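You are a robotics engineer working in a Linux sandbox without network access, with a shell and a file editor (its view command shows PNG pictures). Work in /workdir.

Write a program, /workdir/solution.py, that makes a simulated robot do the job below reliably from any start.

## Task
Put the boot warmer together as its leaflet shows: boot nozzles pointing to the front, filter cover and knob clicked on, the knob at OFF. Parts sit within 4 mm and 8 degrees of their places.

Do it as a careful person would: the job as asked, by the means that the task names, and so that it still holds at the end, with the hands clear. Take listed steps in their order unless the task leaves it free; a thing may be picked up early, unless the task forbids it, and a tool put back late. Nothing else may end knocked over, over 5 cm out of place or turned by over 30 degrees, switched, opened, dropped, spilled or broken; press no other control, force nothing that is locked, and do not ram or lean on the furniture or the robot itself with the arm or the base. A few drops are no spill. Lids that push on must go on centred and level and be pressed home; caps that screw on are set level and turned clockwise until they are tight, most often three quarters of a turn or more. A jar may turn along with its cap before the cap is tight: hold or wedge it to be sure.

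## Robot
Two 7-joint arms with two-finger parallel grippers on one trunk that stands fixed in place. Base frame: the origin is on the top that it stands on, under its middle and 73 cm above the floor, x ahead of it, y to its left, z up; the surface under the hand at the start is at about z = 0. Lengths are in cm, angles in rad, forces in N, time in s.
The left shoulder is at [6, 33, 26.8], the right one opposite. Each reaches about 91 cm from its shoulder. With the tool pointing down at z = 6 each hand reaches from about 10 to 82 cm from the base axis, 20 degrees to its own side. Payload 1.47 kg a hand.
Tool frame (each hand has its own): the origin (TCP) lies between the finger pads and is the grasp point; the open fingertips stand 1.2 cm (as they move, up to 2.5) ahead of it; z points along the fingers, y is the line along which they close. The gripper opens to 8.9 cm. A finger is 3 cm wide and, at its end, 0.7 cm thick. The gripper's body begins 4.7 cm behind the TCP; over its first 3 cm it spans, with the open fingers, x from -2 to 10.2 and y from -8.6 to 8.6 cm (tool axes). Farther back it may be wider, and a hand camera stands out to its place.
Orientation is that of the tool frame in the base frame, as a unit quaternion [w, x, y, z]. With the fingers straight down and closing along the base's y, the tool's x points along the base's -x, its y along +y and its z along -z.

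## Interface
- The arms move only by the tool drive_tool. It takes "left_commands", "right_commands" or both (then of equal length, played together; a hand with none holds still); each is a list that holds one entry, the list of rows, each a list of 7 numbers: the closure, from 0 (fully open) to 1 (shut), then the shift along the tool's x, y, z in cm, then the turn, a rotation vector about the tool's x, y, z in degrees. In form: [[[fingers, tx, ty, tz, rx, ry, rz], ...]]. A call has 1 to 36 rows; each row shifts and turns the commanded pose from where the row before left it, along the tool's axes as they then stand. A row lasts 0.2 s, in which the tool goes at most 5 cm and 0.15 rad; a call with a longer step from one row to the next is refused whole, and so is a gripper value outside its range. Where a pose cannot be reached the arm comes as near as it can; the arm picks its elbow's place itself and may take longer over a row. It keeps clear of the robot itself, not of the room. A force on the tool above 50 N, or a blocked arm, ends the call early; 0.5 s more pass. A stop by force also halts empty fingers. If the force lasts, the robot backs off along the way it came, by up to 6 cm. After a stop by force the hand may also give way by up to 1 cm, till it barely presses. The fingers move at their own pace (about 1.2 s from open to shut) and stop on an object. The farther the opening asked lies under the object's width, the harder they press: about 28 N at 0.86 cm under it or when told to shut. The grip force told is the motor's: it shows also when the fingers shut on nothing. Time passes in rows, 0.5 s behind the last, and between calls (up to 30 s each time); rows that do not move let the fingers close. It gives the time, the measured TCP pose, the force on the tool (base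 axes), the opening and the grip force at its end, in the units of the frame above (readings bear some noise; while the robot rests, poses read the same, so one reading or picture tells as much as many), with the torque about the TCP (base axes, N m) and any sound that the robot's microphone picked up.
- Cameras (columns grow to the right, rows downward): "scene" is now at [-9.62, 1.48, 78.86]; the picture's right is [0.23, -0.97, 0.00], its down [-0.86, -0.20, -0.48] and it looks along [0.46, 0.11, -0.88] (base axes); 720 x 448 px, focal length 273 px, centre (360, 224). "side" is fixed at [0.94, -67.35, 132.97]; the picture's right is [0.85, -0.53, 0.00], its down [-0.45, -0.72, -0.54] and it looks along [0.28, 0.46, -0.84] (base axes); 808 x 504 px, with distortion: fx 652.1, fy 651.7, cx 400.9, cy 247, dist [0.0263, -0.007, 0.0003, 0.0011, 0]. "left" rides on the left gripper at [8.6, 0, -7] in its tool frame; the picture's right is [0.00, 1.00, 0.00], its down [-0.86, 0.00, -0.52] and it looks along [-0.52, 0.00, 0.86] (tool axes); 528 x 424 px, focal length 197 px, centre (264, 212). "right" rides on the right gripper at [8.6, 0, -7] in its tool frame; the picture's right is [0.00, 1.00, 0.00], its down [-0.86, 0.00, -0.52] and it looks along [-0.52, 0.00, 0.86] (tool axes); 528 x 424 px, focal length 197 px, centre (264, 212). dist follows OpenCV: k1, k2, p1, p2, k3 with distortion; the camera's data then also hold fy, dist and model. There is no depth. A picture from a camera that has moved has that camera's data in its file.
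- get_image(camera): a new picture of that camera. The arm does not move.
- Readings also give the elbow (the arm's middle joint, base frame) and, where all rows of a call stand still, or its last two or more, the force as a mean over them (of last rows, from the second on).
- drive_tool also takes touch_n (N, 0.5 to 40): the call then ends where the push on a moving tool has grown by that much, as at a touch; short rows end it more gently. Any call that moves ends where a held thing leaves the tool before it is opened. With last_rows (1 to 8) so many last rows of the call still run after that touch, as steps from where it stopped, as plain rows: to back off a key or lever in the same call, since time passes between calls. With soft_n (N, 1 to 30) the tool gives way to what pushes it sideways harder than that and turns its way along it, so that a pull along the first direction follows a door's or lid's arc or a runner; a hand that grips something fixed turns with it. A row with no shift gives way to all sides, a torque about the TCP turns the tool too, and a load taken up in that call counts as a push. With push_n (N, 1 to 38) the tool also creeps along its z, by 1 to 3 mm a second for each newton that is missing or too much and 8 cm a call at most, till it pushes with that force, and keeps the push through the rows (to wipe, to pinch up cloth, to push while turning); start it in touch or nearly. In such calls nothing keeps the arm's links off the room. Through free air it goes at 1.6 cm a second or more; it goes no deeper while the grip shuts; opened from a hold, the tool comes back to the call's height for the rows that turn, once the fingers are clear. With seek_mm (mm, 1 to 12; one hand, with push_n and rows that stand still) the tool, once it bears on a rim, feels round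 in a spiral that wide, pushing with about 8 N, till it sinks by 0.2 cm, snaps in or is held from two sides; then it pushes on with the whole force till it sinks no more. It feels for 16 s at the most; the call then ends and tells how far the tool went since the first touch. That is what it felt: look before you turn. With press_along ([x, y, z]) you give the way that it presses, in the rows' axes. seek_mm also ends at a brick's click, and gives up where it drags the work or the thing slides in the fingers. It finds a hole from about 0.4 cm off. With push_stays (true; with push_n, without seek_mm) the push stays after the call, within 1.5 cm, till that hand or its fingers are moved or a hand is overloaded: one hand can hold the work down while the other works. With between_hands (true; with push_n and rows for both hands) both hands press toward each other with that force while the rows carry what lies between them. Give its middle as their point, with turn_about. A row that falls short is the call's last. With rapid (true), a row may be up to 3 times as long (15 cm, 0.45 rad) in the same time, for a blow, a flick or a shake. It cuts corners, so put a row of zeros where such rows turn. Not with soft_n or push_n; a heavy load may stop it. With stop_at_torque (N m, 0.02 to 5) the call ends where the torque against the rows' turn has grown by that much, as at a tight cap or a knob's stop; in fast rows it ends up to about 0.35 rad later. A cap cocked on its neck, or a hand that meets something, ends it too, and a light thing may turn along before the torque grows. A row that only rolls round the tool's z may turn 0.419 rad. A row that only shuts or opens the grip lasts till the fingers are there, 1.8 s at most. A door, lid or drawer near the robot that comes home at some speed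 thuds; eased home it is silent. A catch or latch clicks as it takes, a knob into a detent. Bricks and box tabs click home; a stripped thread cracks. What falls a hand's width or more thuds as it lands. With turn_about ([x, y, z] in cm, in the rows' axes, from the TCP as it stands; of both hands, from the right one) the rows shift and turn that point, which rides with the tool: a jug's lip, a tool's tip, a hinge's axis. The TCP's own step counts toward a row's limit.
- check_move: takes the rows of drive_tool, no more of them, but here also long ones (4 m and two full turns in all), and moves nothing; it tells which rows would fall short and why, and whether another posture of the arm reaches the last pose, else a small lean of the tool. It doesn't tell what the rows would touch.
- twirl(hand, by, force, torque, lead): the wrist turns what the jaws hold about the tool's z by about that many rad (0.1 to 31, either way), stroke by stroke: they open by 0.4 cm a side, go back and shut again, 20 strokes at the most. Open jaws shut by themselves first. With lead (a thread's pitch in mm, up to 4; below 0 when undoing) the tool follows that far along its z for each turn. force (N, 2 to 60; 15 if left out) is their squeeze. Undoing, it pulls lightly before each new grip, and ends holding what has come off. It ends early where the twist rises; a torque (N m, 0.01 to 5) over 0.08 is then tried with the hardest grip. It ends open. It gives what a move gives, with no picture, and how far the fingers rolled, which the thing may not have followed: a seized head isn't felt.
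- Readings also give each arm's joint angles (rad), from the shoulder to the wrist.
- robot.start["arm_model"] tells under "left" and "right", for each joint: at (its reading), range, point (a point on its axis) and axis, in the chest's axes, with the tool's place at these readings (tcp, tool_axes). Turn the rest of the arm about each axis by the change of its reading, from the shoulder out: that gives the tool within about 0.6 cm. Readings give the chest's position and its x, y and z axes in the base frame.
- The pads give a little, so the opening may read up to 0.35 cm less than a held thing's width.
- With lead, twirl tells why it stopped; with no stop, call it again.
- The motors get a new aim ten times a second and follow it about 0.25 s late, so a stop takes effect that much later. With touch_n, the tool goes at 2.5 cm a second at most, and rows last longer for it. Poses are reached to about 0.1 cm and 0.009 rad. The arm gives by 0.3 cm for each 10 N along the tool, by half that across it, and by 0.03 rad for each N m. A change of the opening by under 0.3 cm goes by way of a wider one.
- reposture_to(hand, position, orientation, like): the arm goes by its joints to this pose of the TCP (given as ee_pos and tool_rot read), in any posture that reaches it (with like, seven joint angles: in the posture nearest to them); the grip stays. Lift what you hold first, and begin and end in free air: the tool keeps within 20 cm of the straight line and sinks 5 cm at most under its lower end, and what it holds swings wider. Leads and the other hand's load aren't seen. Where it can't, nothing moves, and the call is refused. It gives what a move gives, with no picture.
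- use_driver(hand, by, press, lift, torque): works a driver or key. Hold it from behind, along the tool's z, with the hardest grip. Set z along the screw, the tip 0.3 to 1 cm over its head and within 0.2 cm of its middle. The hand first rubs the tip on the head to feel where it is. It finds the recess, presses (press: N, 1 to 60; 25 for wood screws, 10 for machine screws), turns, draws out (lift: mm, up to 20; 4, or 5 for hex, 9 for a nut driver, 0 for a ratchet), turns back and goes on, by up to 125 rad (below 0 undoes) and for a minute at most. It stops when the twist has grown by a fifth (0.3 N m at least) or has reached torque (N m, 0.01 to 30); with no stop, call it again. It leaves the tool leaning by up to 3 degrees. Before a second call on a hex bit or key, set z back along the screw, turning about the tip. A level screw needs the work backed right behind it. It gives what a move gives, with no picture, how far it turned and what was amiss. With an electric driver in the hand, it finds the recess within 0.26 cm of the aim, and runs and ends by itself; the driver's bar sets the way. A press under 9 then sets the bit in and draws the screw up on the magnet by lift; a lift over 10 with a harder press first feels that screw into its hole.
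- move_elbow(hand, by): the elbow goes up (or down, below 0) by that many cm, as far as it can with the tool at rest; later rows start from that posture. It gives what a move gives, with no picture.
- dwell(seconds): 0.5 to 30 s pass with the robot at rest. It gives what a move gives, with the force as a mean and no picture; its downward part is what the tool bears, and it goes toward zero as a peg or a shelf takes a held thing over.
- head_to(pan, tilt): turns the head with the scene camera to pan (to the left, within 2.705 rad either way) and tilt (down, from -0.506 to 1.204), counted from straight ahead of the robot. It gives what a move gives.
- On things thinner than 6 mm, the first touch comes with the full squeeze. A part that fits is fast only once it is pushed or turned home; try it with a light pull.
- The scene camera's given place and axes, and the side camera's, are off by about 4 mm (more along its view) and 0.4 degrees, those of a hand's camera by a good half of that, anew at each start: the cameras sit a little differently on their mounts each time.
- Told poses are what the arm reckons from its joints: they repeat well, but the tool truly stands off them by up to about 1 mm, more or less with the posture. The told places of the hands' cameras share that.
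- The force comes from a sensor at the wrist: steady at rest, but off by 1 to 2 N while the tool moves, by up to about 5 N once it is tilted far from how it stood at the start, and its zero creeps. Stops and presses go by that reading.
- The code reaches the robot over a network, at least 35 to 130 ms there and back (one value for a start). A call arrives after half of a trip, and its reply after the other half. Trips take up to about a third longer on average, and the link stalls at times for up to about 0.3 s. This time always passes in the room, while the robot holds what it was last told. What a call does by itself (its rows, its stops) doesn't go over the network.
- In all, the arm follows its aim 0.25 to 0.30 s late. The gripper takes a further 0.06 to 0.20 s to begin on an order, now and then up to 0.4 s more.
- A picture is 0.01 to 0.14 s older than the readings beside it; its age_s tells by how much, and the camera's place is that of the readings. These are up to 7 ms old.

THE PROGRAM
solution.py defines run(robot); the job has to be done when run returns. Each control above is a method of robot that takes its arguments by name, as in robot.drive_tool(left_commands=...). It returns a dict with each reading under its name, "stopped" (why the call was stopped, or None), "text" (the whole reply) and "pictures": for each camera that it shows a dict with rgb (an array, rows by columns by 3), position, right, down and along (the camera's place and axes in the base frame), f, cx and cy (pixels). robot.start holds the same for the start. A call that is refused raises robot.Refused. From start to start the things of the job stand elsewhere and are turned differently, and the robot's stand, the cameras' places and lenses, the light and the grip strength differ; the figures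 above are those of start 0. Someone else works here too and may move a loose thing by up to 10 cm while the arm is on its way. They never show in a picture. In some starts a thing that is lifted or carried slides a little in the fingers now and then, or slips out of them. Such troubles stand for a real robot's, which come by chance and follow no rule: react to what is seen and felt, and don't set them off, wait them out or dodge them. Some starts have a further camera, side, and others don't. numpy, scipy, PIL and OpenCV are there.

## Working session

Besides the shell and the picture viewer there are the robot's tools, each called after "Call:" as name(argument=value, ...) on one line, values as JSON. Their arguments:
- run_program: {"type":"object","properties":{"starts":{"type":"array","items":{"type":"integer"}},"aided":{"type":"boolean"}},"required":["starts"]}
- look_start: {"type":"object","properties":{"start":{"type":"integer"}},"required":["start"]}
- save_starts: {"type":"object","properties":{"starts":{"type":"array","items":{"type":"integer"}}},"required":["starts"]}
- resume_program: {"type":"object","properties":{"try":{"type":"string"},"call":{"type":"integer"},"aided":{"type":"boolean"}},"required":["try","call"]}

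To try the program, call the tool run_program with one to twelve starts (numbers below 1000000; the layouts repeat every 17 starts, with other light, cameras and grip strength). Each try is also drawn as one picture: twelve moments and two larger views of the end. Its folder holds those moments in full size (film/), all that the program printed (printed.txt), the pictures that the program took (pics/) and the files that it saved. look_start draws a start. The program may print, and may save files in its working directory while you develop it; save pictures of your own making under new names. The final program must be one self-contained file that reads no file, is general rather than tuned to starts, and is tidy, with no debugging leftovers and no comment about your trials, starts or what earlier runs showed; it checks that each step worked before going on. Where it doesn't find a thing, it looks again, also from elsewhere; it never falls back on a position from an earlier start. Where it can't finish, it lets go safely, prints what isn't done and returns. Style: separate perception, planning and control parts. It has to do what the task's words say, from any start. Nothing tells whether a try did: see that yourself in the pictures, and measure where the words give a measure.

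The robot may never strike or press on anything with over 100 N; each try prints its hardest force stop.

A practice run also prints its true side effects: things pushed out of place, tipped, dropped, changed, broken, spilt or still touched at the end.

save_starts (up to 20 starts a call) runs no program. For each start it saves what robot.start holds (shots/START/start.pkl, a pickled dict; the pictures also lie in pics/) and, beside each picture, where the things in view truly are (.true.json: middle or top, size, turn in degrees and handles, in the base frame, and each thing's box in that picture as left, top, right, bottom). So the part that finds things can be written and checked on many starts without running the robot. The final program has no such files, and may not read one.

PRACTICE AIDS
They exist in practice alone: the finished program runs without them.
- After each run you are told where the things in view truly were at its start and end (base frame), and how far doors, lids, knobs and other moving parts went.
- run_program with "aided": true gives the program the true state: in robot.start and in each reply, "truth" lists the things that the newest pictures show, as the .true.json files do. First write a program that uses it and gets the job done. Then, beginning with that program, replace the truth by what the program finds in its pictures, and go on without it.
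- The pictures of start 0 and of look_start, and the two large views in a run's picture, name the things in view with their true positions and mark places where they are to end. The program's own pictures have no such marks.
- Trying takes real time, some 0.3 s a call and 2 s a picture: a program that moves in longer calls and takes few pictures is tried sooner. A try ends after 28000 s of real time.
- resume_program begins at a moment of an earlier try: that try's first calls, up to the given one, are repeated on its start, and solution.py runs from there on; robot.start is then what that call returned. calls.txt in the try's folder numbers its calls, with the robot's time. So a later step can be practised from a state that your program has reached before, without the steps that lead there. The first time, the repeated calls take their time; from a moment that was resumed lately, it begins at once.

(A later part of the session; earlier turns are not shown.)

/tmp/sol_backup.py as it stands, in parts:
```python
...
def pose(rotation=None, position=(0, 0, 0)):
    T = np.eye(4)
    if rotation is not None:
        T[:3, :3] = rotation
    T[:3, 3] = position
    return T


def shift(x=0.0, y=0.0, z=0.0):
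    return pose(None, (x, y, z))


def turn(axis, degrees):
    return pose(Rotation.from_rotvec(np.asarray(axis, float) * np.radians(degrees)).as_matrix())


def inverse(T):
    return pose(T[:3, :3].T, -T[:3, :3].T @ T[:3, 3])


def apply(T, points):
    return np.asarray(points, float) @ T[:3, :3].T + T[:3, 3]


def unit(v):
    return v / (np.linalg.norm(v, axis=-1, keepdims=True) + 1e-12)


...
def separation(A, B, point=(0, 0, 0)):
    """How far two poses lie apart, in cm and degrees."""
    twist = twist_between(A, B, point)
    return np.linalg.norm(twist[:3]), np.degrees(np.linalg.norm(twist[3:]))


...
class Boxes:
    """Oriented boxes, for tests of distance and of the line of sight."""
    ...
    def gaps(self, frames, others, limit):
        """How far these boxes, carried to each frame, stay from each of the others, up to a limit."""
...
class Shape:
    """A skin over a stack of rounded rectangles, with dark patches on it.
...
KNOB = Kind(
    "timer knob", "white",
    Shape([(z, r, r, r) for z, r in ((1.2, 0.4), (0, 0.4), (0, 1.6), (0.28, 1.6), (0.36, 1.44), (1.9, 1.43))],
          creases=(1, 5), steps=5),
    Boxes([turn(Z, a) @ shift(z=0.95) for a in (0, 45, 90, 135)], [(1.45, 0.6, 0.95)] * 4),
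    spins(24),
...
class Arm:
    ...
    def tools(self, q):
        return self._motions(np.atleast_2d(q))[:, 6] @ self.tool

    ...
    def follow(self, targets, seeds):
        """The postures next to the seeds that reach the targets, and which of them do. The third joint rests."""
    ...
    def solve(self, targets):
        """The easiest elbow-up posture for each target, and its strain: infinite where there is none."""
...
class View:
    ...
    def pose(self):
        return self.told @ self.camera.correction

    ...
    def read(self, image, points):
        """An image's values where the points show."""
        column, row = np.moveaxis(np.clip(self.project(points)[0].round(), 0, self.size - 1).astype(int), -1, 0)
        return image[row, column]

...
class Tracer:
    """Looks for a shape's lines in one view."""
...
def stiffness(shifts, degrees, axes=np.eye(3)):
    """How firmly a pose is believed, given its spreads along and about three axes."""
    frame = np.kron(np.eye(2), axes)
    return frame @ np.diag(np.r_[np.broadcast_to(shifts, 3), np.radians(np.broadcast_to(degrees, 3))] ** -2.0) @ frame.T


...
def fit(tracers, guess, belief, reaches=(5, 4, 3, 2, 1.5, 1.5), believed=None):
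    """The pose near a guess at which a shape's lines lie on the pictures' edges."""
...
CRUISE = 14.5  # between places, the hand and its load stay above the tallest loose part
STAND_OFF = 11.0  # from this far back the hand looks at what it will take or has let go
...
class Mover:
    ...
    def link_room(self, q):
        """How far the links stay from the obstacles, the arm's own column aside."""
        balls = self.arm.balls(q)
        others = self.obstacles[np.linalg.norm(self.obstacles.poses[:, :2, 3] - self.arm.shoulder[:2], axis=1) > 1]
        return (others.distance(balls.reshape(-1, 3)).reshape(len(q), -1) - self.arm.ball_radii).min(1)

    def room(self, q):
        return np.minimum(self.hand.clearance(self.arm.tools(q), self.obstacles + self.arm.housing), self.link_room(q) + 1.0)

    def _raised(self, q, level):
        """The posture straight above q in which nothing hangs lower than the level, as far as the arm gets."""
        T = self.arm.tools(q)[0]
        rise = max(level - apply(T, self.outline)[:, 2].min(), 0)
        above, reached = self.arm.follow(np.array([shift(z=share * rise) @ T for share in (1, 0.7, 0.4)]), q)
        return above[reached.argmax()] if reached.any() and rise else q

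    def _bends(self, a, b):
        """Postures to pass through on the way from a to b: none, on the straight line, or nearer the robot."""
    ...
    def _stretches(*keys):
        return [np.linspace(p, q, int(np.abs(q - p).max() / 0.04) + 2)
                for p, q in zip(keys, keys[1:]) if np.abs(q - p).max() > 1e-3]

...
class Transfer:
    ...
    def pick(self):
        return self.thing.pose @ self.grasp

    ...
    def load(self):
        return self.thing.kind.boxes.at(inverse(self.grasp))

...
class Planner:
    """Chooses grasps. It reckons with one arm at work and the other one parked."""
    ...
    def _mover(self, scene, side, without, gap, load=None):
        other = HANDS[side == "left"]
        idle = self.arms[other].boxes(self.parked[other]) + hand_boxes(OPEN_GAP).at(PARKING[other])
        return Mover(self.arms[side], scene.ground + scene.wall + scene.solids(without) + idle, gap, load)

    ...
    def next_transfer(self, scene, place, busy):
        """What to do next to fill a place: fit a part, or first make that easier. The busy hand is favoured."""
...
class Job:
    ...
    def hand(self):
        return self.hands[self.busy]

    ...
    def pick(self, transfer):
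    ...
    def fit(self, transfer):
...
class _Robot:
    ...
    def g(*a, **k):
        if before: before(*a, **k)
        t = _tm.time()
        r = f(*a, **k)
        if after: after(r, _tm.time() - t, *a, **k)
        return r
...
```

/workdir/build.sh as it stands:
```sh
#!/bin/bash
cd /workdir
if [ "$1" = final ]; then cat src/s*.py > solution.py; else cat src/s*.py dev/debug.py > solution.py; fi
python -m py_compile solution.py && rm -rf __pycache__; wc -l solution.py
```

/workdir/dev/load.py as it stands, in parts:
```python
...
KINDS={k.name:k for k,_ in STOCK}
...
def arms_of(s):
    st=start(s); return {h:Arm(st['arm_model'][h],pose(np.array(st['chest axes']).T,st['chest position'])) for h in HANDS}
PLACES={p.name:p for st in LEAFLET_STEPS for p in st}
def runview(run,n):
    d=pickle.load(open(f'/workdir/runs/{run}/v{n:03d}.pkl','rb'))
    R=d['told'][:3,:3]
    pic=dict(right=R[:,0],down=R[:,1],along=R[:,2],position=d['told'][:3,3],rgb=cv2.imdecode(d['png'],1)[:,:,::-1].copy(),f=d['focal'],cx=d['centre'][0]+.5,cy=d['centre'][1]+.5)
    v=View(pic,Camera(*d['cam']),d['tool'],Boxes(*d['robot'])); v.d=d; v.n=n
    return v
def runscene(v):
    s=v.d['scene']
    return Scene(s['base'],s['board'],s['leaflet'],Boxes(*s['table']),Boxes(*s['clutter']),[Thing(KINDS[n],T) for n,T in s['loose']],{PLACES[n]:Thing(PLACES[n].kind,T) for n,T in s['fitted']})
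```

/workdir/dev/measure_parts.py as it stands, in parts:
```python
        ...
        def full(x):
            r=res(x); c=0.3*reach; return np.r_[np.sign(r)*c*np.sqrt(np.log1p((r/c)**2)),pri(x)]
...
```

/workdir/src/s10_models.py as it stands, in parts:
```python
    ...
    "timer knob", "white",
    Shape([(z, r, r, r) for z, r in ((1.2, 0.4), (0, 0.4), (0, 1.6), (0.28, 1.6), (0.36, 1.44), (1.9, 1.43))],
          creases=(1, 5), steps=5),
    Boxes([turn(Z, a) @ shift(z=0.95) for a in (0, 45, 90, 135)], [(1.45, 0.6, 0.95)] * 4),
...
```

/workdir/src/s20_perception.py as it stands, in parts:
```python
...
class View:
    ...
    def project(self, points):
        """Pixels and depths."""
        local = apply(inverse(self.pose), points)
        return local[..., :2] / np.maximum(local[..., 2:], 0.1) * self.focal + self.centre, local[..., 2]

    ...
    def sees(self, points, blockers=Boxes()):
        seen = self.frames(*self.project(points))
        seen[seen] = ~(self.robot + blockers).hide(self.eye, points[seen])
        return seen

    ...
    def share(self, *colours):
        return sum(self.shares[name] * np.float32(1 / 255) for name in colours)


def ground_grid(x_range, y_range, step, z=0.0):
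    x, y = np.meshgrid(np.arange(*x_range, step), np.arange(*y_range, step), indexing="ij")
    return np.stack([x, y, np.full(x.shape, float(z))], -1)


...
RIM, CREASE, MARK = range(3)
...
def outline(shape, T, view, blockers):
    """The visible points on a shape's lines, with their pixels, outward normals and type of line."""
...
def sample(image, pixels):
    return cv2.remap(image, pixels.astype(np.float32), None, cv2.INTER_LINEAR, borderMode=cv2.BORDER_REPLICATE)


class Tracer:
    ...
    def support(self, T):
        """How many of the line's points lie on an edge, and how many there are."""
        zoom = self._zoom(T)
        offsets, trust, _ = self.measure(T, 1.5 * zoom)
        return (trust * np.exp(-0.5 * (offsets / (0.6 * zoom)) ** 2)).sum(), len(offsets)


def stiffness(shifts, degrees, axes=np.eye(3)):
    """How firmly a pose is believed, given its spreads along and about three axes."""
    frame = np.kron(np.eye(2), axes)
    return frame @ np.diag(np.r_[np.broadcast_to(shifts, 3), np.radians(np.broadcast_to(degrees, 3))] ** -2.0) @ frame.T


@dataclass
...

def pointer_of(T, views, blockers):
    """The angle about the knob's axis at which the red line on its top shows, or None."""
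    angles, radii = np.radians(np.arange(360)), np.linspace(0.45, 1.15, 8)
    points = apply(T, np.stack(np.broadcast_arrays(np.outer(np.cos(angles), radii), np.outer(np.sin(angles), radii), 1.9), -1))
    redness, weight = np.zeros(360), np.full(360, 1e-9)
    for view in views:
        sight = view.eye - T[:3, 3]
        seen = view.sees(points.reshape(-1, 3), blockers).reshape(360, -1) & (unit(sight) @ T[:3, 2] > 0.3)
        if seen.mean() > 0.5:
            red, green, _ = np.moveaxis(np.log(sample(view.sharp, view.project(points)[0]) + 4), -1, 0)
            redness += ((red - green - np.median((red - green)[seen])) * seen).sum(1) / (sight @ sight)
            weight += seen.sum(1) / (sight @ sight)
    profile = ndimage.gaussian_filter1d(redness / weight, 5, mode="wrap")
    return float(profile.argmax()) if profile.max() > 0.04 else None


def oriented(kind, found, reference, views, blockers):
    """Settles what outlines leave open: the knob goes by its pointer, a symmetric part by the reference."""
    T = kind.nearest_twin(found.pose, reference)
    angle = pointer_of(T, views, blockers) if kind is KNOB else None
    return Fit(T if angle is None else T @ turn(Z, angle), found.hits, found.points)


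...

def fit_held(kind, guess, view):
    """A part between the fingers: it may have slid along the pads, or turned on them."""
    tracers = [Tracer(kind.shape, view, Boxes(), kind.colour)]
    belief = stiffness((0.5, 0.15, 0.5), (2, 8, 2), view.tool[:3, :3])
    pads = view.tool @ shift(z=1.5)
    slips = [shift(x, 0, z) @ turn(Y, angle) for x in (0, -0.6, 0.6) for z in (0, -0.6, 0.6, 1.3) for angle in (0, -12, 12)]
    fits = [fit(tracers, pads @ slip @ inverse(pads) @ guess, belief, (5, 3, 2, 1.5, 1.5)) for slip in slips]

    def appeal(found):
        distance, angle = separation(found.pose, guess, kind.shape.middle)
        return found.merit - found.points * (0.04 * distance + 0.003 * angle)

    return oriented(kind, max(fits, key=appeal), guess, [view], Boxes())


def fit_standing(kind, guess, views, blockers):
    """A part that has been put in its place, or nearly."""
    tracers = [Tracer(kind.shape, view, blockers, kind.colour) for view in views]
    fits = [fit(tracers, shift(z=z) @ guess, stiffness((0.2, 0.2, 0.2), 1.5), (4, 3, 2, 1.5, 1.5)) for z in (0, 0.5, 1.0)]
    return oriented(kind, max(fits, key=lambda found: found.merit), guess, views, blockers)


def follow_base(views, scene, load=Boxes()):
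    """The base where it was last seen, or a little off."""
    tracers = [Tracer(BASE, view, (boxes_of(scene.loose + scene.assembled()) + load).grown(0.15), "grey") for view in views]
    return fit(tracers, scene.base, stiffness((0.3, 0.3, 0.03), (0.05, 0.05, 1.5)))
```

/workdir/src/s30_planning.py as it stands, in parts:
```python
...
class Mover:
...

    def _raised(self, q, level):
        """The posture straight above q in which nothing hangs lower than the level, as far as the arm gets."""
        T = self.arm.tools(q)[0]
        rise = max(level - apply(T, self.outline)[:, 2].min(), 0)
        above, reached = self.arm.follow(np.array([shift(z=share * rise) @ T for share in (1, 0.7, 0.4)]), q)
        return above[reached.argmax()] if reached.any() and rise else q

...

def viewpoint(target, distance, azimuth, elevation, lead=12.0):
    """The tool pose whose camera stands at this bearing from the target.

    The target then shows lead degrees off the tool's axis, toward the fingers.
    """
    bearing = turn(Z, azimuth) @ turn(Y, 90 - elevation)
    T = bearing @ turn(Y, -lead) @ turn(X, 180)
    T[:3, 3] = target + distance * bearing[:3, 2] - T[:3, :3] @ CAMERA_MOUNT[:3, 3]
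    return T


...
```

Call:
resume_program(try="010_start5", call=116, aided=true)

```text
start 5: the program ran to its end; ended at 302 s after 38 calls; force stops 0; side effects: bd base is still touched; bd knob is still touched; picture: runs/011_start5/film.png
truly, at the start (base frame, cm): boot tube middle [50.1, 32.0, 6.6], turned 72.0 degrees; boot tube middle [48.7, -20.4, 6.6], turned 29.0 degrees; boot tube middle [49.5, 2.9, 6.6], turned -157.0 degrees; boot tube middle [57.0, -34.1, 5.4], turned -93.0 degrees; boot nozzle middle [38.0, 31.0, 4.7], turned -90.0 degrees; glove tube middle [17.5, 9.8, 4.8], turned 59.0 degrees; glove paddle middle [19.3, 2.6, 4.8], turned -52.0 degrees; boot nozzle middle [38.0, -47.0, 4.7], turned -90.0 degrees; glove tube middle [16.7, -24.9, 4.8], turned -146.0 degrees; glove paddle middle [18.2, -44.7, 4.8], turned 89.0 degrees; air filter middle [29.0, 24.7, 3.7], turned -136.0 degrees; drip trough middle [25.3, -34.1, 2.4], turned -171.0 degrees; filter cover middle [28.6, 12.7, 2.3], turned 114.0 degrees; timer knob middle [26.7, -49.2, 2.2], turned -65.0 degrees; boot warmer base middle [34.4, -8.0, 5.3], turned -90.0 degrees; boot warmer board middle [37.9, -8.0, 1.4], turned -90.0 degrees
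truly, at the end (base frame, cm): boot tube middle [50.1, 32.0, 6.6], turned 72.0 degrees; boot tube middle [48.8, -20.4, 6.6], turned 29.0 degrees; boot tube middle [49.5, 2.9, 6.6], turned -157.0 degrees; boot tube middle [57.0, -34.1, 5.4], turned -93.0 degrees; boot nozzle middle [38.0, 31.0, 4.7], turned -90.0 degrees; glove tube middle [17.5, 9.8, 4.8], turned 59.0 degrees; glove paddle middle [19.3, 2.6, 4.8], turned -52.0 degrees; boot nozzle middle [38.1, -47.0, 4.7], turned -90.0 degrees; glove tube middle [16.7, -24.9, 4.8], turned -146.0 degrees; glove paddle middle [18.2, -44.7, 4.8], turned 89.0 degrees; air filter middle [34.0, -3.7, 7.3], turned -90.0 degrees; drip trough middle [25.4, -34.1, 2.4], turned -171.0 degrees; filter cover middle [34.0, -3.8, 9.3], turned 90.0 degrees; timer knob middle [34.0, -13.2, 9.2], turned -90.0 degrees; boot warmer base middle [34.5, -8.0, 5.3], turned -90.0 degrees; boot warmer board middle [37.9, -8.0, 1.4], turned -90.0 degrees
33.99 -13.09  11.17] F [-4.9 -2.  10.7] M [-0.04  0.1  -0.01] 3.08  
still [ 33.99 -13.09  11.17] F [-4.7 -1.7 10.7] M [-0.1   0.13  0.  ] 3.08  
soft [ 34.   -13.09  11.17] F [-4.7 -1.8 10.6] M [-0.07  0.11  0.  ] 3.08  
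still [ 34.   -13.09  11.17] F [-4.6 -2.  10.7] M [-0.05  0.11 -0.01] 3.08  
turn+10 [ 34.   -13.1   11.15] F [-4.1 -2.  10.6] M [-0.03  0.14 -0.03] 3.08  
     [([33.9, -13.2, 9.2], -82.0, 0)]
turn-20 [ 34.01 -13.15  11.11] F [-2.7 -1.1  7.5] M [-0.02  0.06  0.05] 3.08  
     [([33.9, -13.2, 9.2], -100.0, 0)]
turn+10 [ 34.01 -13.16  11.09] F [-3.2 -1.1  7.9] M [-0.08  0.14  0.02] 3.08  
     [([33.9, -13.2, 9.2], -91.0, 0)]
up [ 34.01 -13.16  11.09] F [-3.5 -1.2  8. ] M [-0.07  0.08  0.  ] 3.08  
up [ 34.01 -13.16  11.09] F [-2.3 -0.7  5.3] M [-0.05  0.07  0.01] 3.08  
up [ 34.01 -13.16  11.09] F [-1.3 -0.1  2.4] M [-0.07  0.03  0.01] 3.08  
up [ 34.01 -13.16  11.1 ] F [-0.2  0.3 -0.1] M [-0.06  0.02  0.02] 3.08  
up [ 34.01 -13.16  11.1 ] F [ 0.8  0.3 -3.5] M [-0.05 -0.02  0.02] 3.08  
up [ 34.   -13.16  11.1 ] F [ 2.   0.  -7.1] M [-0.05  0.    0.02] 3.08  
up [ 34.   -13.16  11.1 ] F [ 1.8 -0.4 -7.2] M [-0.05  0.01  0.02] 3.08  
up [ 34.01 -13.15  11.4 ] F [-0.2  0.1 -0.3] M [-0.03  0.    0.01] 3.08 pop 
up [ 34.02 -13.14  11.48] F [-0.1  0.1 -0.4] M [-0.02  0.01  0.01] 3.08  
     [([33.9, -13.2, 9.6], -91.0, 0)]
down [ 34.02 -13.13  11.1 ] F [-0.3  0.   0. ] M [0.   0.01 0.01] 3.08 snap STOP
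still [ 34.02 -13.13  11.1 ] F [-0.4  0.  -0.3] M [-0.01  0.    0.01] 3.08  
     [([33.9, -13.2, 9.2], -91.0, 0)]
press25 [ 34.04 -13.14  11.05] F [-11.8  -4.7  27. ] M [-0.14  0.23  0.01] 3.08  
soft [ 34.05 -13.14  11.05] F [-11.7  -4.8  27. ] M [-0.15  0.24 -0.01] 3.08  
still [ 34.05 -13.13  11.05] F [-11.5  -4.4  27.1] M [-0.2   0.25  0.02] 3.08  
open [ 34.05 -13.15  11.05] F [-0.3  0.  -0.2] M [-0.01 -0.02  0.01] 4.48 pop 
     [([34.0, -13.2, 9.2], -91.0, 0)]
close [ 34.05 -13.14  11.08] F [-0.8  0.2  0.9] M [-0.02  0.02  0.02] 3.08 snap 
still [ 34.05 -13.14  11.08] F [-0.9  0.2  0.6] M [0.   0.02 0.02] 3.08  
side [ 34.06 -13.14  11.05] F [-11.3  -4.3  25.9] M [-0.11  0.24 -0.03] 3.08  
side [ 34.07 -13.14  11.05] F [-15.1  -4.9  28.6] M [-0.1   0.22 -0.05] 3.08  
side [ 34.08 -13.14  11.05] F [-15.   -4.7  28.2] M [-0.11  0.21 -0.02] 3.08  
side [ 34.09 -13.14  11.05] F [-15.7  -3.   26.5] M [-0.06  0.19 -0.05] 3.08  
side [ 34.09 -13.14  11.03] F [-16.9  -4.5  27.7] M [-0.1   0.21 -0.03] 3.08  
     [([34.0, -13.2, 9.2], -90.0, 0)]
```

```bash
cd /workdir; ./build.sh; cat > /tmp/a.py <<'EOF'
exec(open('/workdir/dev/load.py').read())
sets=[('010_start13',(31,32)),('010_start13',(34,)),('010_start13',(35,36,37,38)),('010_start13',(42,43)),('010_start13',(45,46,47,48)),('010_start5',(31,32)),('010_start5',(34,)),('010_start5',(35,)),('010_start13',(44,))]
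D=[]
for run,ns in sets:
    V=[runview(run,n) for n in ns]; t=[t for t in V[0].d['truth'] if t['name']==KNOB.name][0]
    T=turn(Z,t['yaw']+90); T[:3,3]=np.array(t['centre'])-[0,0,0.99]; D.append((V,T))
def shape(p,creases=(1,5)): 
    r0,h0,r1,h1,r2,H=p
    return Shape([(z, r, r, r) for z, r in ((1.2, 0.4), (0, 0.4), (0, r0), (h0, r0), (h1, r1), (H, r2))],creases=creases, steps=7)
def score(p,verbose=False,creases=(1,5)):
    S=shape(p,creases); tot=0
    for V,T in D:
        f=fit([Tracer(S,v,Boxes(),'white') for v in V],T,stiffness(0.1,1),(3,2,1.5,1.5)); tot+=f.quality
        if verbose: print(round(f.quality,2),f.points,f.pose[:3,3]-T[:3,3])
    return tot/len(D)
p=np.array([1.6,0.28,1.44,0.36,1.43,1.9]); best=score(p,True); print(best)
for step in (0.06,0.03,0.03,0.015):
    for k in range(6):
        for s in (1,-1):
            while True:
                q=p.copy(); q[k]+=s*step
                if q[1]<0.03 or q[3]<=q[1]: break
                v=score(q)
                if v>best: best,p=v,q
                else: break
    print(p,best)
score(p,True); print(score(p,True,(1,4,5)))
EOF
OMP_NUM_THREADS=1 python /tmp/a.py
```

```text
2183 solution.py
0.59 87.0 [-0.01  0.02  0.03]
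0.65 49.0 [-0.05 -0.06  0.1 ]
0.67 171.0 [-0.02  0.03 -0.01]
0.58 88.0 [0.02 0.   0.04]
0.69 170.0 [-0.01  0.03  0.  ]
0.64 95.0 [0.05 0.02 0.03]
0.51 53.0 [0.11 0.05 0.12]
0.54 47.0 [0.05 0.11 0.03]
0.48 52.0 [ 0.06 -0.07  0.11]
0.593540185890014
[1.66 0.34 1.74 0.36 1.43 1.9 ] 0.673707173299534
[1.66 0.34 1.71 0.36 1.43 1.9 ] 0.675571906921467
[1.63 0.34 1.71 0.36 1.43 1.9 ] 0.675963195020365
[1.63 0.34 1.73 0.36 1.43 1.9 ] 0.6773483560637984
0.69 97.0 [-0.03  0.01 -0.  ]
0.6 59.0 [-0.04 -0.06  0.09]
0.79 194.0 [-0.01  0.03 -0.02]
0.71 96.0 [0.02 0.03 0.02]
0.79 197.0 [-0.02  0.03 -0.  ]
0.73 107.0 [0.04 0.04 0.01]
0.6 61.0 [0.13 0.07 0.12]
0.67 52.0 [0.07 0.15 0.03]
0.51 60.0 [ 0.05 -0.03  0.09]
0.69 97.0 [-0.03  0.01 -0.  ]
0.6 59.0 [-0.04 -0.06  0.09]
0.79 194.0 [-0.01  0.03 -0.02]
0.71 96.0 [0.02 0.03 0.02]
0.79 197.0 [-0.02  0.03 -0.  ]
0.73 107.0 [0.04 0.04 0.01]
0.6 61.0 [0.13 0.07 0.12]
0.67 52.0 [0.07 0.15 0.03]
0.51 60.0 [ 0.05 -0.03  0.09]
0.6773483560637984
```

```bash
cd /workdir; sed -i 's/^p=np.array.*/CR=eval(sys.argv[1]); p=np.array([1.72,0.25,1.5,0.3,1.44,1.9]); best=score(p,True); print(best)/; s/creases=(1,5)):/creases=None):/; s/creases=creases, steps=7/creases=CR, steps=7/; s/; print(score(p,True,(1,4,5)))//' /tmp/a.py; (OMP_NUM_THREADS=1 python /tmp/a.py "(1,5)" | tail -11 > /tmp/o1 &  OMP_NUM_THREADS=1 python /tmp/a.py "(1,4,5)" | tail -11 > /tmp/o2; wait); cat /tmp/o1 /tmp/o2
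```

```text
[1.63 0.31 1.74 0.39 1.44 1.9 ] 0.6751335521486205
[1.63 0.31 1.73 0.38 1.44 1.91] 0.6785601366565204
0.69 97.0 [-0.03  0.01 -0.03]
0.6 60.0 [-0.03 -0.05  0.07]
0.8 192.0 [-0.01  0.03 -0.03]
0.72 96.0 [ 0.02  0.03 -0.  ]
0.8 196.0 [-0.01  0.03 -0.02]
0.72 108.0 [ 0.04  0.04 -0.01]
0.6 60.0 [0.13 0.08 0.1 ]
0.66 52.0 [0.08 0.14 0.02]
0.53 61.0 [ 0.05 -0.02  0.07]
[1.69 0.4  1.44 0.42 1.44 1.9 ] 0.6374131256481955
[1.69 0.42 1.44 0.42 1.44 1.9 ] 0.6395026633153629
0.6 109.0 [0.   0.02 0.02]
0.66 62.0 [ 0.05 -0.    0.03]
0.73 222.0 [-0.01  0.04  0.01]
0.64 109.0 [0.02 0.02 0.03]
0.71 226.0 [-0.02  0.04  0.01]
0.67 121.0 [0.04 0.03 0.01]
0.58 66.0 [0.06 0.13 0.09]
0.6 58.0 [0.07 0.14 0.03]
0.57 64.0 [0.01 0.   0.06]
```

```bash
cd /workdir; python - <<'EOF'
import re
def sub(path, old, new):
    s=open(path).read(); assert s.count(old)==1,(path,old[:50],s.count(old)); open(path,'w').write(s.replace(old,new))
M='src/s10_models.py'; P='src/s20_perception.py'
sub(M,"""((1.2, 0.4), (0, 0.4), (0, 1.6), (0.28, 1.6), (0.36, 1.44), (1.9, 1.43))],
          creases=(1, 5), steps=5),""","""((1.2, 0.4), (0, 0.4), (0, 1.7), (0.4, 1.7), (0.42, 1.44), (1.9, 1.44))],
          creases=(1, 4, 5), steps=5),""")
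s=open(P).read()
a=s.index("def pointer_of"); b=s.index("def oriented")
s=s[:a]+'''def redness(points, views, blockers):
    """How much redder than the others each of a grid's points looks, the nearest views counting most."""
    total, weight = np.zeros(points.shape[:2]), np.full(points.shape[:2], 1e-12)
    for view in views:
        seen = view.sees(points.reshape(-1, 3), blockers).reshape(total.shape)
        if seen.mean() > 0.5:
            red, green, _ = np.moveaxis(np.log(sample(view.sharp, view.project(points)[0]) + 4), -1, 0)
            worth = seen / np.linalg.norm(view.eye - points[0, 0]) ** 3
            total, weight = total + worth * (red - green - np.median((red - green)[seen])), weight + worth
    return total / weight


def pointer_of(T, views, blockers):
    """The angle about the knob's axis at which the red bar on its top points, or None."""
    views = [view for view in views if unit(view.eye - T[:3, 3]) @ T[:3, 2] > 0.3]
    strip = ground_grid((0.4, 1.21), (-0.4, 0.41), 0.05, 1.95)
    spokes = np.array([apply(T @ turn(Z, angle), strip[:, 8]) for angle in range(0, 360, 3)])
    profile = ndimage.gaussian_filter1d(redness(spokes, views, blockers).mean(1), 2, mode="wrap")
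    if profile.max() < 0.04:
        return None
    rough = 3.0 * profile.argmax()
    red = redness(apply(T @ turn(Z, rough), strip), views, blockers)
    red = np.maximum(red - 0.35 * red.max(1).mean(), 0) + 1e-9
    ridge, weight = (red * strip[..., 1]).sum(1) / red.sum(1), red.sum(1) / red.sum(1).mean()
    line = np.c_[np.ones(len(ridge)), strip[:, 0, 0]]
    through_axis = (min(np.linalg.norm(view.eye - T[:3, 3]) for view in views) / 40) ** 2
    _, slope = np.linalg.solve((line.T * weight) @ line + np.diag([through_axis, 0]), line.T @ (weight * ridge))
    return rough + np.degrees(np.arctan(slope))


'''+s[b:]
open(P,'w').write(s)
sub(P,'''        return (trust * np.exp(-0.5 * (offsets / (0.6 * zoom)) ** 2)).sum(), len(offsets)
''','''        return (trust * np.exp(-0.5 * (offsets / (0.6 * zoom)) ** 2)).sum(), len(offsets)

    def strays(self, T):
        """How many points of the outline have something else than the shape's colour just inside."""
        _, pixels, normals, types = outline(self.shape, T, self.view, self.blockers)
        inside = (pixels - 2.5 * normals)[types == RIM]
        colours = ("grey", "white") if self.colour in ("grey", "white") else (self.colour,)
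        return (1 - sample(self.view.share(*colours), inside[:, None])).sum() if len(inside) else 0
''')
s=open(P).read()
a=s.index("def fit_held"); b=s.index("def follow_base")
s=s[:a]+'''def fit_held(kind, guess, view):
    """A part between the fingers: it may have slid along the pads, or turned on them."""
    tracer = Tracer(kind.shape, view, Boxes(), kind.colour)
    belief = stiffness((0.5, 0.15, 0.5), (2, 8, 2), view.tool[:3, :3])
    pads = view.tool @ shift(z=1.5)
    slips = [shift(x, 0, z) @ turn(Y, angle)
             for x in (0, -0.6, 0.6) for z in (0, -0.6, 0.6, 1.3) for angle in (0, -12, 12)]
    fits = [fit([tracer], pads @ slip @ inverse(pads) @ guess, belief, (5, 3, 2, 1.5, 1.5)) for slip in slips]

    def appeal(found):
        distance, angle = separation(found.pose, guess, kind.shape.middle)
        slip = distance + angle / 12
        return found.merit - 0.6 * tracer.strays(found.pose) - found.points * (0.03 * slip + 0.1 * min(slip, 0.6))

    return oriented(kind, max(fits, key=appeal), guess, [view], Boxes())


def fit_standing(kind, guess, views, blockers):
    """A part that has been put in its place, or nearly. One view can't tell its height well, several can."""
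    tracers = [Tracer(kind.shape, view, blockers, kind.colour) for view in views]
    heights, play = ((0, 0.5, 1.0), 0.2) if len(views) > 1 else ((0,), 0.03)
    fits = [fit(tracers, shift(z=z) @ guess, stiffness((0.2, 0.2, play), 1.5), (4, 3, 2, 1.5, 1.5)) for z in heights]
    return oriented(kind, max(fits, key=lambda found: found.merit), guess, views, blockers)


'''+s[b:]
open(P,'w').write(s)
EOF
cat > dev/t_held.py <<'EOF'
exec(open('/workdir/dev/load.py').read())
rng=np.random.default_rng(0)
for run in sys.argv[1:]:
    for f in sorted(glob.glob(f'/workdir/runs/{run}/v*.pkl')):
        v=runview(run,int(f[-7:-4])); tr=v.d['truth']
        t=[t for t in tr if t['name']==KNOB.name]
        if t and t[0]['tilt']<5 and np.linalg.norm(v.eye-t[0]['centre'])<32:
            t=t[0]; T=turn(Z,t['yaw']+90); T[:3,3]=np.array(t['centre'])-[0,0,0.99]
            r=[pointer_of(shift(*d)@T,[v],Boxes()) for d in ((0,0,0),(.15,0,0),(0,.15,0),(-.1,-.1,0))]
            print('  knob',v.n,round(np.linalg.norm(v.eye-t['centre'])),[a and round((a+180)%360-180,1) for a in r])
        if not v.d['held']: continue
        k=KINDS[v.d['held'][0]]; G=v.tool@inverse(v.d['held'][1]); f=fit_held(k,G,v)
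        out=[]
        for slip in (shift(z=-.5),shift(z=-1.1),shift(.4,0,-.5)@turn(Y,15),turn(Y,-20)):
            pads=v.tool@shift(z=1.5); g=fit_held(k,pads@slip@inverse(pads)@f.pose,v); out.append(separation(g.pose,f.pose,k.shape.middle))
        t=min([t for t in tr if t['name']==k.name],key=lambda t:np.linalg.norm(t['centre']-apply(f.pose,k.shape.middle)))
        print(v.n,k.name,round(f.quality,2),'moved',np.round(separation(f.pose,G,k.shape.middle),2),'err',apply(f.pose,k.shape.middle)-t['centre'],round(np.degrees(np.arccos(min(f.pose[2,2],1)))),t['tilt'],'slips',[tuple(np.round(o,1).tolist()) for o in out if o[0]>.15 or o[1]>2.5])
EOF
export OMP_NUM_THREADS=1; (python dev/t_held.py 010_start13 > /tmp/o1 2>&1 & python dev/t_held.py 010_start5 > /tmp/o2 2>&1; wait); cat /tmp/o1 /tmp/o2 | sed 's/np.float64//g' | grep -v "None, None, None, None"
```

```text
22 air filter 0.74 moved [0.13 0.48] err [ 0.04 -0.06  0.01] 1 1 slips []
29 filter cover 0.9 moved [0.12 0.54] err [ 0.04 -0.03  0.09] 1 0 slips []
  knob 31 22 [(0.9), (2.6), (2.4), (-1.2)]
  knob 32 15 [(1.3), (2.2), (2.0), (0.4)]
  knob 33 13 [(0.1), (0.5), (-0.8), (0.9)]
33 timer knob 0.66 moved [0.17 4.07] err [ 0.01  0.01 -0.04] 2 1 slips []
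  knob 34 13 [(-0.7), (-1.2), (-1.4), (0.9)]
34 timer knob 0.63 moved [0.29 9.14] err [ 0.03 -0.01  0.01] 2 1 slips []
  knob 35 21 [(1.3), (1.6), (-0.7), (2.7)]
  knob 36 27 [(1.9), (1.9), (-1.2), (5.2)]
  knob 37 27 [(1.1), (-0.1), (-2.3), (4.7)]
  knob 38 27 [(0.6), (0.2), (-2.8), (3.5)]
  knob 39 27 [(1.9), (1.2), (-1.2), (4.5)]
  knob 40 27 [(0.9), (-0.1), (-2.5), (3.7)]
  knob 41 27 [(1.4), (1.2), (-1.8), (4.1)]
  knob 42 22 [(0.5), (0.3), (-1.6), (2.0)]
  knob 43 15 [(0.6), (0.7), (-0.3), (1.4)]
  knob 44 12 [(1.0), (1.0), (0.3), (1.0)]
44 timer knob 0.55 moved [0.13 5.77] err [ 0.03 -0.04  0.07] 1 0 slips []
  knob 45 20 [(1.1), (0.8), (-1.1), (2.3)]
  knob 46 27 [(2.2), (1.7), (-0.7), (5.7)]
  knob 47 27 [(0.4), (-0.0), (-2.9), (3.0)]
  knob 48 27 [(1.3), (1.3), (-2.4), (4.1)]
  knob 54 13 [(-0.2), (0.3), (-1.1), (0.5)]
54 drip trough 0.7 moved [0.05 1.15] err [-0.03 -0.04  0.01] 1 1 slips [(0.5, 0.4), (0.1, 4.4)]
  knob 55 14 [(-0.0), (0.5), (-0.9), (1.1)]
55 drip trough 0.67 moved [0.02 0.17] err [-0.05  0.03  0.06] 1 1 slips [(0.5, 1.2), (0.4, 5.4)]
  knob 56 20 [(1.2), (1.6), (-0.7), (2.9)]
  knob 59 27 [(-1.1), (0.4), (-4.2), (0.7)]
59 boot tube 0.53 moved [0.06 0.89] err [-0.04  0.05  0.04] 0 1 slips [(2.0, 27.1), (1.8, 18.5)]
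  knob 60 31 [(-0.0), (0.2), (-4.0), (2.6)]
  knob 61 32 [(0.7), (-0.1), (-3.8), None]
  knob 62 28 [(0.8), (0.1), (-3.5), None]
63 boot tube 0.57 moved [0.1  1.01] err [-0.06  0.02  0.12] 1 0 slips [(0.2, 0.9), (0.4, 3.8), (1.6, 16.5)]
  knob 64 29 [(2.8), (4.2), (-4.6), (7.2)]
67 boot tube 0.56 moved [0.08 1.39] err [-0.03 -0.01  0.05] 2 0 slips [(0.1, 3.3)]
71 boot tube 0.62 moved [0.1  1.07] err [0.   0.07 0.07] 1 1 slips [(0.4, 4.0), (0.3, 4.9)]
75 boot nozzle 0.71 moved [0.18 0.21] err [0.03 0.03 0.16] 0 1 slips []
79 boot nozzle 0.67 moved [0.14 0.1 ] err [-0.02 -0.02  0.17] 0 0 slips [(0.2, 0.5)]
83 glove tube 0.61 moved [0.09 1.54] err [ 0.   -0.04 -0.09] 1 0 slips []
  knob 87 23 [(-170.6), (-169.5), (-171.0), (-170.4)]
87 glove tube 0.77 moved [0.15 0.27] err [ 0.03 -0.    0.03] 0 0 slips [(0.1, 3.9)]
  knob 88 29 [(-170.8), (-179.5), (-171.1), (-148.8)]
91 glove paddle 0.65 moved [0.16 0.71] err [-0.05  0.11  0.08] 1 1 slips []
92 glove paddle 0.61 moved [0.06 0.25] err [0.01 0.15 0.15] 0 1 slips [(0.2, 9.8)]
  knob 96 29 [(-175.9), (-176.3), (-172.5), (-176.3)]
96 glove paddle 0.62 moved [0.21 1.28] err [-0.01 -0.12  0.12] 1 1 slips [(0.1, 3.7)]
22 air filter 0.79 moved [0.06 1.2 ] err [ 0.04  0.   -0.01] 1 1 slips []
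29 filter cover 0.89 moved [0.03 0.5 ] err [0.11 0.03 0.18] 1 0 slips []
  knob 31 21 [(1.2), (2.2), (-0.7), (1.9)]
  knob 32 15 [(-0.1), (-0.1), (-1.2), (0.6)]
  knob 33 12 [(-0.2), (-0.8), (-0.7), (0.4)]
33 timer knob 0.58 moved [ 0.13 10.99] err [0.05 0.15 0.05] 2 0 slips []
  knob 34 12 [(-2.7), (-2.7), (-3.2), (-2.5)]
34 timer knob 0.58 moved [0.29 3.79] err [0.11 0.11 0.08] 1 3 slips []
  knob 35 20 [(2.6), (2.5), (0.5), (5.1)]
  knob 38 15 [(-0.2), (1.0), (-1.2), (0.3)]
38 drip trough 0.7 moved [0.16 3.53] err [-0.07 -0.03  0.06] 4 3 slips [(0.4, 3.3)]
  knob 39 15 [(0.8), (1.4), (-0.4), (1.6)]
39 drip trough 0.72 moved [0.02 0.38] err [-0.1   0.01  0.03] 0 1 slips [(0.4, 4.2)]
  knob 40 21 [(0.3), (0.4), (-1.4), (2.1)]
  knob 41 29 [(-0.6), (-0.8), (-3.6), (1.2)]
  knob 43 20 [(-1.3), (-1.3), (-2.7), (0.1)]
43 boot tube 0.7 moved [0.1  1.02] err [-0.05 -0.08  0.16] 0 0 slips [(0.2, 2.4)]
  knob 44 25 [(0.1), (-0.5), (-2.3), (2.1)]
  knob 47 22 [(0.2), (-0.6), (-2.0), (1.8)]
47 boot tube 0.72 moved [0.12 0.65] err [-0.07 -0.04  0.05] 0 0 slips [(0.4, 4.0)]
  knob 48 26 [(-0.9), (-1.7), (-4.1), (1.9)]
  knob 51 29 [(-0.4), (-0.5), (-3.6), (1.8)]
51 boot tube 0.62 moved [0.05 0.37] err [-0.05  0.04 -0.01] 0 0 slips [(0.2, 2.6)]
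  knob 59 30 [(0.1), (0.2), (-4.3), (3.1)]
59 boot tube 0.63 moved [0.09 0.57] err [ 0.05 -0.    0.09] 0 0 slips [(0.5, 4.2)]
63 boot nozzle 0.69 moved [0.13 0.54] err [0.07 0.15 0.18] 1 1 slips []
67 boot nozzle 0.68 moved [0.14 0.62] err [ 0.08 -0.03  0.24] 0 0 slips []
71 glove tube 0.64 moved [0.09 0.87] err [ 0.07 -0.09 -0.01] 1 1 slips [(0.2, 1.2)]
72 glove tube 0.67 moved [0.08 1.08] err [ 0.09 -0.03  0.25] 1 17 slips [(0.2, 16.4), (1.0, 4.5), (0.2, 16.4)]
73 glove tube 0.67 moved [0.16 0.32] err [0.1  0.04 0.25] 0 16 slips [(0.2, 14.6), (0.2, 14.6), (0.3, 0.1), (0.2, 14.8)]
74 glove tube 0.67 moved [0.44 0.16] err [ 0.08 -0.56  0.21] 0 14 slips [(0.9, 3.1), (0.5, 12.1)]
75 glove tube 0.71 moved [ 0.24 12.37] err [-0.01 -0.13  0.05] 13 14 slips []
76 glove tube 0.72 moved [0.03 1.17] err [-0.   -0.12  0.07] 0 1 slips []
  knob 77 28 [(-2.6), (-4.3), (-6.3), (0.2)]
  knob 81 29 [(-3.9), (-3.1), (-8.2), (-1.6)]
83 glove tube 0.63 moved [0.05 0.74] err [ 0.02 -0.1   0.05] 0 0 slips [(0.2, 1.3)]
84 glove tube 0.67 moved [0.03 0.45] err [ 0.   -0.02  0.27] 1 18 slips [(0.2, 17.3)]
85 glove tube 0.67 moved [0.11 0.56] err [ 0.01 -0.06  0.29] 1 17 slips [(0.5, 0.3), (1.0, 4.1), (0.2, 15.8)]
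86 glove tube 0.68 moved [0.18 0.32] err [0.07 0.07 0.26] 0 15 slips [(0.2, 13.8), (0.2, 13.0), (0.9, 3.9), (0.2, 13.7)]
87 glove tube 0.7 moved [ 0.28 12.87] err [-0.04  0.21  0.07] 13 14 slips [(0.1, 2.9), (0.2, 2.0)]
88 glove tube 0.69 moved [0.03 0.76] err [-0.1   0.17  0.05] 0 1 slips []
95 glove tube 0.64 moved [0.1  1.61] err [ 0.08 -0.08  0.01] 1 0 slips [(0.2, 1.1)]
  knob 102 23 [(-162.5), None, (-159.1), (-166.6)]
102 glove tube 0.72 moved [0.26 0.94] err [0.14 0.16 0.17] 1 0 slips [(0.1, 6.4)]
  knob 103 22 [(-170.1), (-169.6), (-169.8), (-170.9)]
103 glove tube 0.71 moved [0.04 0.14] err [0.17 0.05 0.2 ] 0 7 slips [(0.2, 8.6)]
  knob 104 22 [(-167.3), (-167.2), (-172.0), (-167.4)]
104 glove tube 0.74 moved [0.11 7.39] err [0.18 0.13 0.12] 7 7 slips []
  knob 105 23 [(-176.1), (-175.4), (-170.9), (-176.1)]
105 glove tube 0.75 moved [0.04 0.64] err [0.19 0.08 0.15] 0 0 slips []
  knob 106 29 [(-174.9), (-171.4), (-176.4), (-171.7)]
109 glove paddle 0.6 moved [0.21 1.22] err [-0.    0.19  0.2 ] 1 1 slips [(0.2, 10.0)]
  knob 113 27 [(5.5), (5.5), (1.2), (8.8)]
113 glove paddle 0.65 moved [0.14 0.69] err [0.13 0.17 0.07] 1 1 slips []
```

```bash
cd /workdir; cat > /tmp/a.py <<'EOF'
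exec(open('/workdir/dev/load.py').read())
v=runview('010_start5',96); sc=runscene(v); arms=arms_of(5); P=Planner(arms)
t=P.next_transfer(sc,PLACES['right glove tube'],'right'); print(t.side,t.cost)
arm=arms['right']; q0=v.d['joints']; q1=arm.follow((t.pick@shift(z=-STAND_OFF))[None],t.at_pick)[0][0]
m=P._mover(sc,'right',None,4.4); print(q0,q1,m.room(np.array([q0,q1])))
ends=np.minimum(m.room(np.array([q0,q1]))-0.15,0.5)
for rise in (0,5,10,15,20,27,35):
    a,b=(m._raised(q,CRUISE+rise) for q in (q0,q1)); up,down=m._stretches(q0,a),m._stretches(b,q1)
    print(rise,[round(m.room(s[0]).min(),2) if s else None for s in (up,down)],[round(m.room(np.concatenate(m._stretches(a,*bend,b))).min(),1) for bend in m._bends(a,b)],arm.tools([a,b])[:,:3,3].ravel())
EOF
python /tmp/a.py
```

```text
right 2.3855966345939614
[ 0.95  0.3   0.07  1.58 -0.16  1.51 -0.54] [ 0.61 -0.44  0.    2.55  0.01  1.55  0.02] [4.   2.42]
0 [None, None] [np.float64(-2.6), np.float64(-3.2), np.float64(-3.6), np.float64(-3.2)] [ 35.46   7.64  24.89  22.06 -21.3   19.24]
5 [None, np.float64(1.05)] [np.float64(-3.1), np.float64(-2.3), np.float64(-2.6), np.float64(-3.6)] [ 35.46   7.64  24.89  22.06 -21.3   22.33]
10 [np.float64(4.0), np.float64(-0.66)] [np.float64(-2.8), np.float64(-1.8), np.float64(-3.3), np.float64(-2.5)] [ 35.46   7.64  27.24  22.06 -21.3   27.33]
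15 [np.float64(4.0), np.float64(-1.08)] [np.float64(0.7), np.float64(-0.1), np.float64(0.7), np.float64(1.1)] [ 35.46   7.64  32.24  22.06 -21.3   32.33]
20 [np.float64(4.0), np.float64(-1.54)] [np.float64(4.0), np.float64(4.0), np.float64(4.0), np.float64(4.0)] [ 35.46   7.64  37.24  22.06 -21.3   37.33]
27 [np.float64(4.0), np.float64(-1.88)] [np.float64(4.0), np.float64(4.0), np.float64(4.0), np.float64(4.0)] [ 35.46   7.64  44.24  22.06 -21.3   44.33]
35 [np.float64(4.0), np.float64(-2.48)] [np.float64(4.0), np.float64(4.0), np.float64(4.0), np.float64(4.0)] [ 35.46   7.64  44.03  22.06 -21.3   52.33]
```

```bash
cd /workdir; python - <<'EOF'
P='src/s30_planning.py'
s=open(P).read()
a=s.index("    def _raised"); b=s.index("def viewpoint(")
s=s[:a]+'''    def _climb(self, q, room):
        """Postures from q straight upward while they keep that much room, and how low the hand hangs in each."""
        T = self.arm.tools(q)[0]
        lowest = apply(T, self.outline)[:, 2].min()
        rises = np.arange(0, max(CRUISE + 35 - lowest, 1), 1.25)
        above, reached = self.arm.follow(np.array([shift(z=rise) @ T for rise in rises]), q)
        count = max(np.cumprod(reached & (self.room(above) > room)).sum(), 1)
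        return above[:count], lowest + rises[:count]

    def _bends(self, a, b, roundabout):
        """Postures to pass through from a to b: none, on the straight line, nearer the robot, or around an end."""
        yield []
        middle = (a + b) / 2
        A, B, halfway = self.arm.tools([a, b, middle])
        top = max(A[2, 3], B[2, 3])
        point = np.r_[(A + B)[:2, 3] / 2, top]
        hub = np.array([self.arm.shoulder[0] + 30, 0.8 * self.arm.shoulder[1], top + 4])
        ways = [(pose(halfway[:3, :3], p), middle) for p in (point, (point + hub) / 2, hub)]
        if roundabout:
            ways += [(shift(*turn(Z, angle)[:2, 0] * 12, top - T[2, 3]) @ T, q)
                     for T, q in ((A, a), (B, b)) for angle in range(0, 360, 60)]
        for T, seed in ways:
            q, reached = self.arm.follow(T[None], seed)
            if reached[0]:
                yield [q[0]]

    @staticmethod
    def _stretches(*keys):
        return [np.linspace(p, q, int(np.abs(q - p).max() / 0.04) + 2) for p, q in zip(keys, keys[1:])]

    def route(self, start, goal):
        """Stretches of postures that lead up, across and down from one posture to another, or None."""
        ends = np.minimum(self.room(np.array([start, goal])) - 0.15, 0.5)
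        direct = self._stretches(start, goal)
        if np.abs(goal - start).max() < 0.25 and self.room(direct[0]).min() > ends.min():
            return direct
        (up, up_levels), (down, down_levels) = self._climb(start, ends[0]), self._climb(goal, ends[1])
        steps = sorted({(min(up_levels.searchsorted(CRUISE + rise), len(up) - 1),
                         min(down_levels.searchsorted(CRUISE + rise), len(down) - 1))
                        for rise in (0, 5, 10, 15, 20, 27, 35)})
        best, most = None, 0.9
        for i, j in steps:
            for bend in self._bends(up[i], down[j], roundabout=(i, j) == steps[-1]):
                across = self._stretches(up[i], *bend, down[j])
                room = self.room(np.concatenate(across)).min()
                if room > most:
                    best, most = [s for s in (up[:i + 1], *across, down[j::-1]) if len(s) > 1], room + 0.2
                if room > 2.5:
                    return best
        return best


'''+s[b:]
open(P,'w').write(s)
EOF
cat > /tmp/a.py <<'EOF'
exec(open('/workdir/dev/load.py').read())
v=runview('010_start5',96); sc=runscene(v); arms=arms_of(5); P=Planner(arms)
t0=time.time(); t=P.next_transfer(sc,PLACES['right glove tube'],'right'); print(t.side,t.cost,time.time()-t0)
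arm=arms['right']; q0=v.d['joints']; q1=arm.follow((t.pick@shift(z=-STAND_OFF))[None],t.at_pick)[0][0]
m=P._mover(sc,'right',None,4.4); t0=time.time(); r=m.route(q0,q1); print(time.time()-t0)
for s in r: print(len(s),arm.tools(s[[0,-1]])[:,:3,3].ravel(),m.room(s).min())
EOF
python /tmp/a.py; cat dev/t_plan.py
```

```text
right 2.3855966345939614 2.094076156616211
0.3768768310546875
exec(open('/workdir/dev/load.py').read())
def slant(T): return np.degrees(np.arccos(np.clip(-T[2,2],-1,1)))
def desc(t):
    p=t.thing.pose@t.grasp; g=t.goal@t.grasp
    return f"{t.side[0]} {t.thing.kind.name} {t.thing.middle.round(0)} cost {t.cost:.1f} w {t.width} slant {slant(p):.0f}/{slant(g):.0f} pt {apply(t.grasp,(0,0,fingertip(t.width)-0.6)).round(1)}"
for s in map(int,sys.argv[1:]):
    scene=full_scene(s); P=Planner(arms_of(s)); t0=time.time(); busy=None; out=[]
    for th in scene.loose:
        if th.kind in(TROUGH,FILTER) and 0.3>abs(th.pose[2,2]) or th.kind is FILTER:
            long=th.pose[:3,1]; th.pose=settled(th.kind,pose(np.array([np.cross(long,Z),long,Z]).T,th.middle-th.kind.shape.middle),scene)
            if th.kind is TROUGH: th.pose[2,3]=1.2
    for step in LEAFLET_STEPS:
        for place in step:
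            for attempt in range(4):
                t1=time.time(); t=P.next_transfer(scene,place,busy)
                if t is None:
                    th=[th for th in scene.loose if th.kind is place.kind][0]
                    out.append(f'  {place.name}: STUCK {th.middle.round(0)} {th.pose[2,:3].round(2)}')
                    pickle.dump(([(x.kind.name,x.pose) for x in scene.loose],[(p.name,x.pose) for p,x in scene.fitted.items()]),open(f'/tmp/stuck{s}.pkl','wb'))
                    scene.loose.remove(th); scene.fitted[place]=Thing(place.kind,place.pose); break
                busy=t.side
                if t.place:
                    if t.cost>3 or time.time()-t1>8: out.append(f"  {place.name}: {desc(t)} {time.time()-t1:.0f}s")
                    scene.loose.remove(t.thing); scene.fitted[place]=Thing(place.kind,inverse(scene.base)@t.goal); break
                out.append(f"  {place.name}: DETOUR {desc(t)} -> {t.goal[:3,3].round(0)} axis {t.goal[:3,2].round(1)} {time.time()-t1:.0f}s"); t.thing.pose=t.goal
    print('==',s,round(time.time()-t0)); print('\n'.join(out),flush=True)Traceback (most recent call last):
  File "/tmp/a.py", line 6, in <module>
    for s in r: print(len(s),arm.tools(s[[0,-1]])[:,:3,3].ravel(),m.room(s).min())
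             ^
TypeError: 'NoneType' object is not iterable
```

```bash
cd /workdir; cat >> /tmp/b.py <<'EOF'
exec(open('/tmp/a.py').read().split('r=m.route')[0])
(up,ul),(dn,dl)=m._climb(q0,.5),m._climb(q1,.5); print(ul,dl)
for i in (8,12,len(up)-1):
  print([round(m.room(np.concatenate(m._stretches(up[i],*bend,dn[-1]))).min(),1) for bend in m._bends(up[i],dn[-1],True)])
print(m.room(dn), m.link_room(dn), m.hand.gaps(arm.tools(dn[-1]),m.obstacles+arm.housing,4).round(1))
EOF
python /tmp/b.py | sed 's/np.float64//g'
```

```text
right 2.3855966345939614 1.9639477729797363
[22.15 23.4  24.65 25.9  27.15 28.4  29.65 30.9  32.15 33.4  34.65 35.9  37.15 38.4  39.65 40.9 ] [16.41 17.66 18.91 20.16]
[(-1.0), (-0.8), (-1.8), (-2.7), (-1.0), (-0.5), (-0.5), (-2.1), (-3.2), (-1.6), (0.1), (-0.3), (-1.3), (-0.9)]
[(-1.1), (-1.0), (-1.9), (-2.6), (-0.7), (-0.8), (-1.4), (-2.8), (-1.8), (-0.3), (0.6), (0.1), (-1.2)]
[(-1.3), (-1.2), (-1.9), (-2.5), (-0.7), (-0.8), (-1.5), (-2.6), (-1.9), (-0.6), (0.2), (-0.2), (-1.7)]
[2.42 2.14 1.34 0.73] [2.26 3.17 4.16 5.21] [[4.  4.  4.  4.  4.  4.  4.  4.  4.  4.  4.  4.  4.  4.  4.  4.  4.  4.  4.  4.  4.  4.  4.  4.  4.  4.  4.  4.  4.  4.  4.  4.  4.  4.  4.  4.  4.  4.  4.  4.  4.  4.  4.  4.  4.  4.  4.  4.  4.
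  4.  4.  4.  4.  4.  4.  4.  4.  4.  4.  3.9 4.  4.  4.  4.  4.  1.8 0.7 4.  4.  4.  4.  4.  4.  4.  4.  4.  4.  4.  4.  4.  4.  4.  4.  4.  4.  4.  4.  4.  4.  4.  4.  4.  4.  4.  4.  4.  4.  4.
  4.  4.  4.  4.  4.  4.  4.  4. ]]
```

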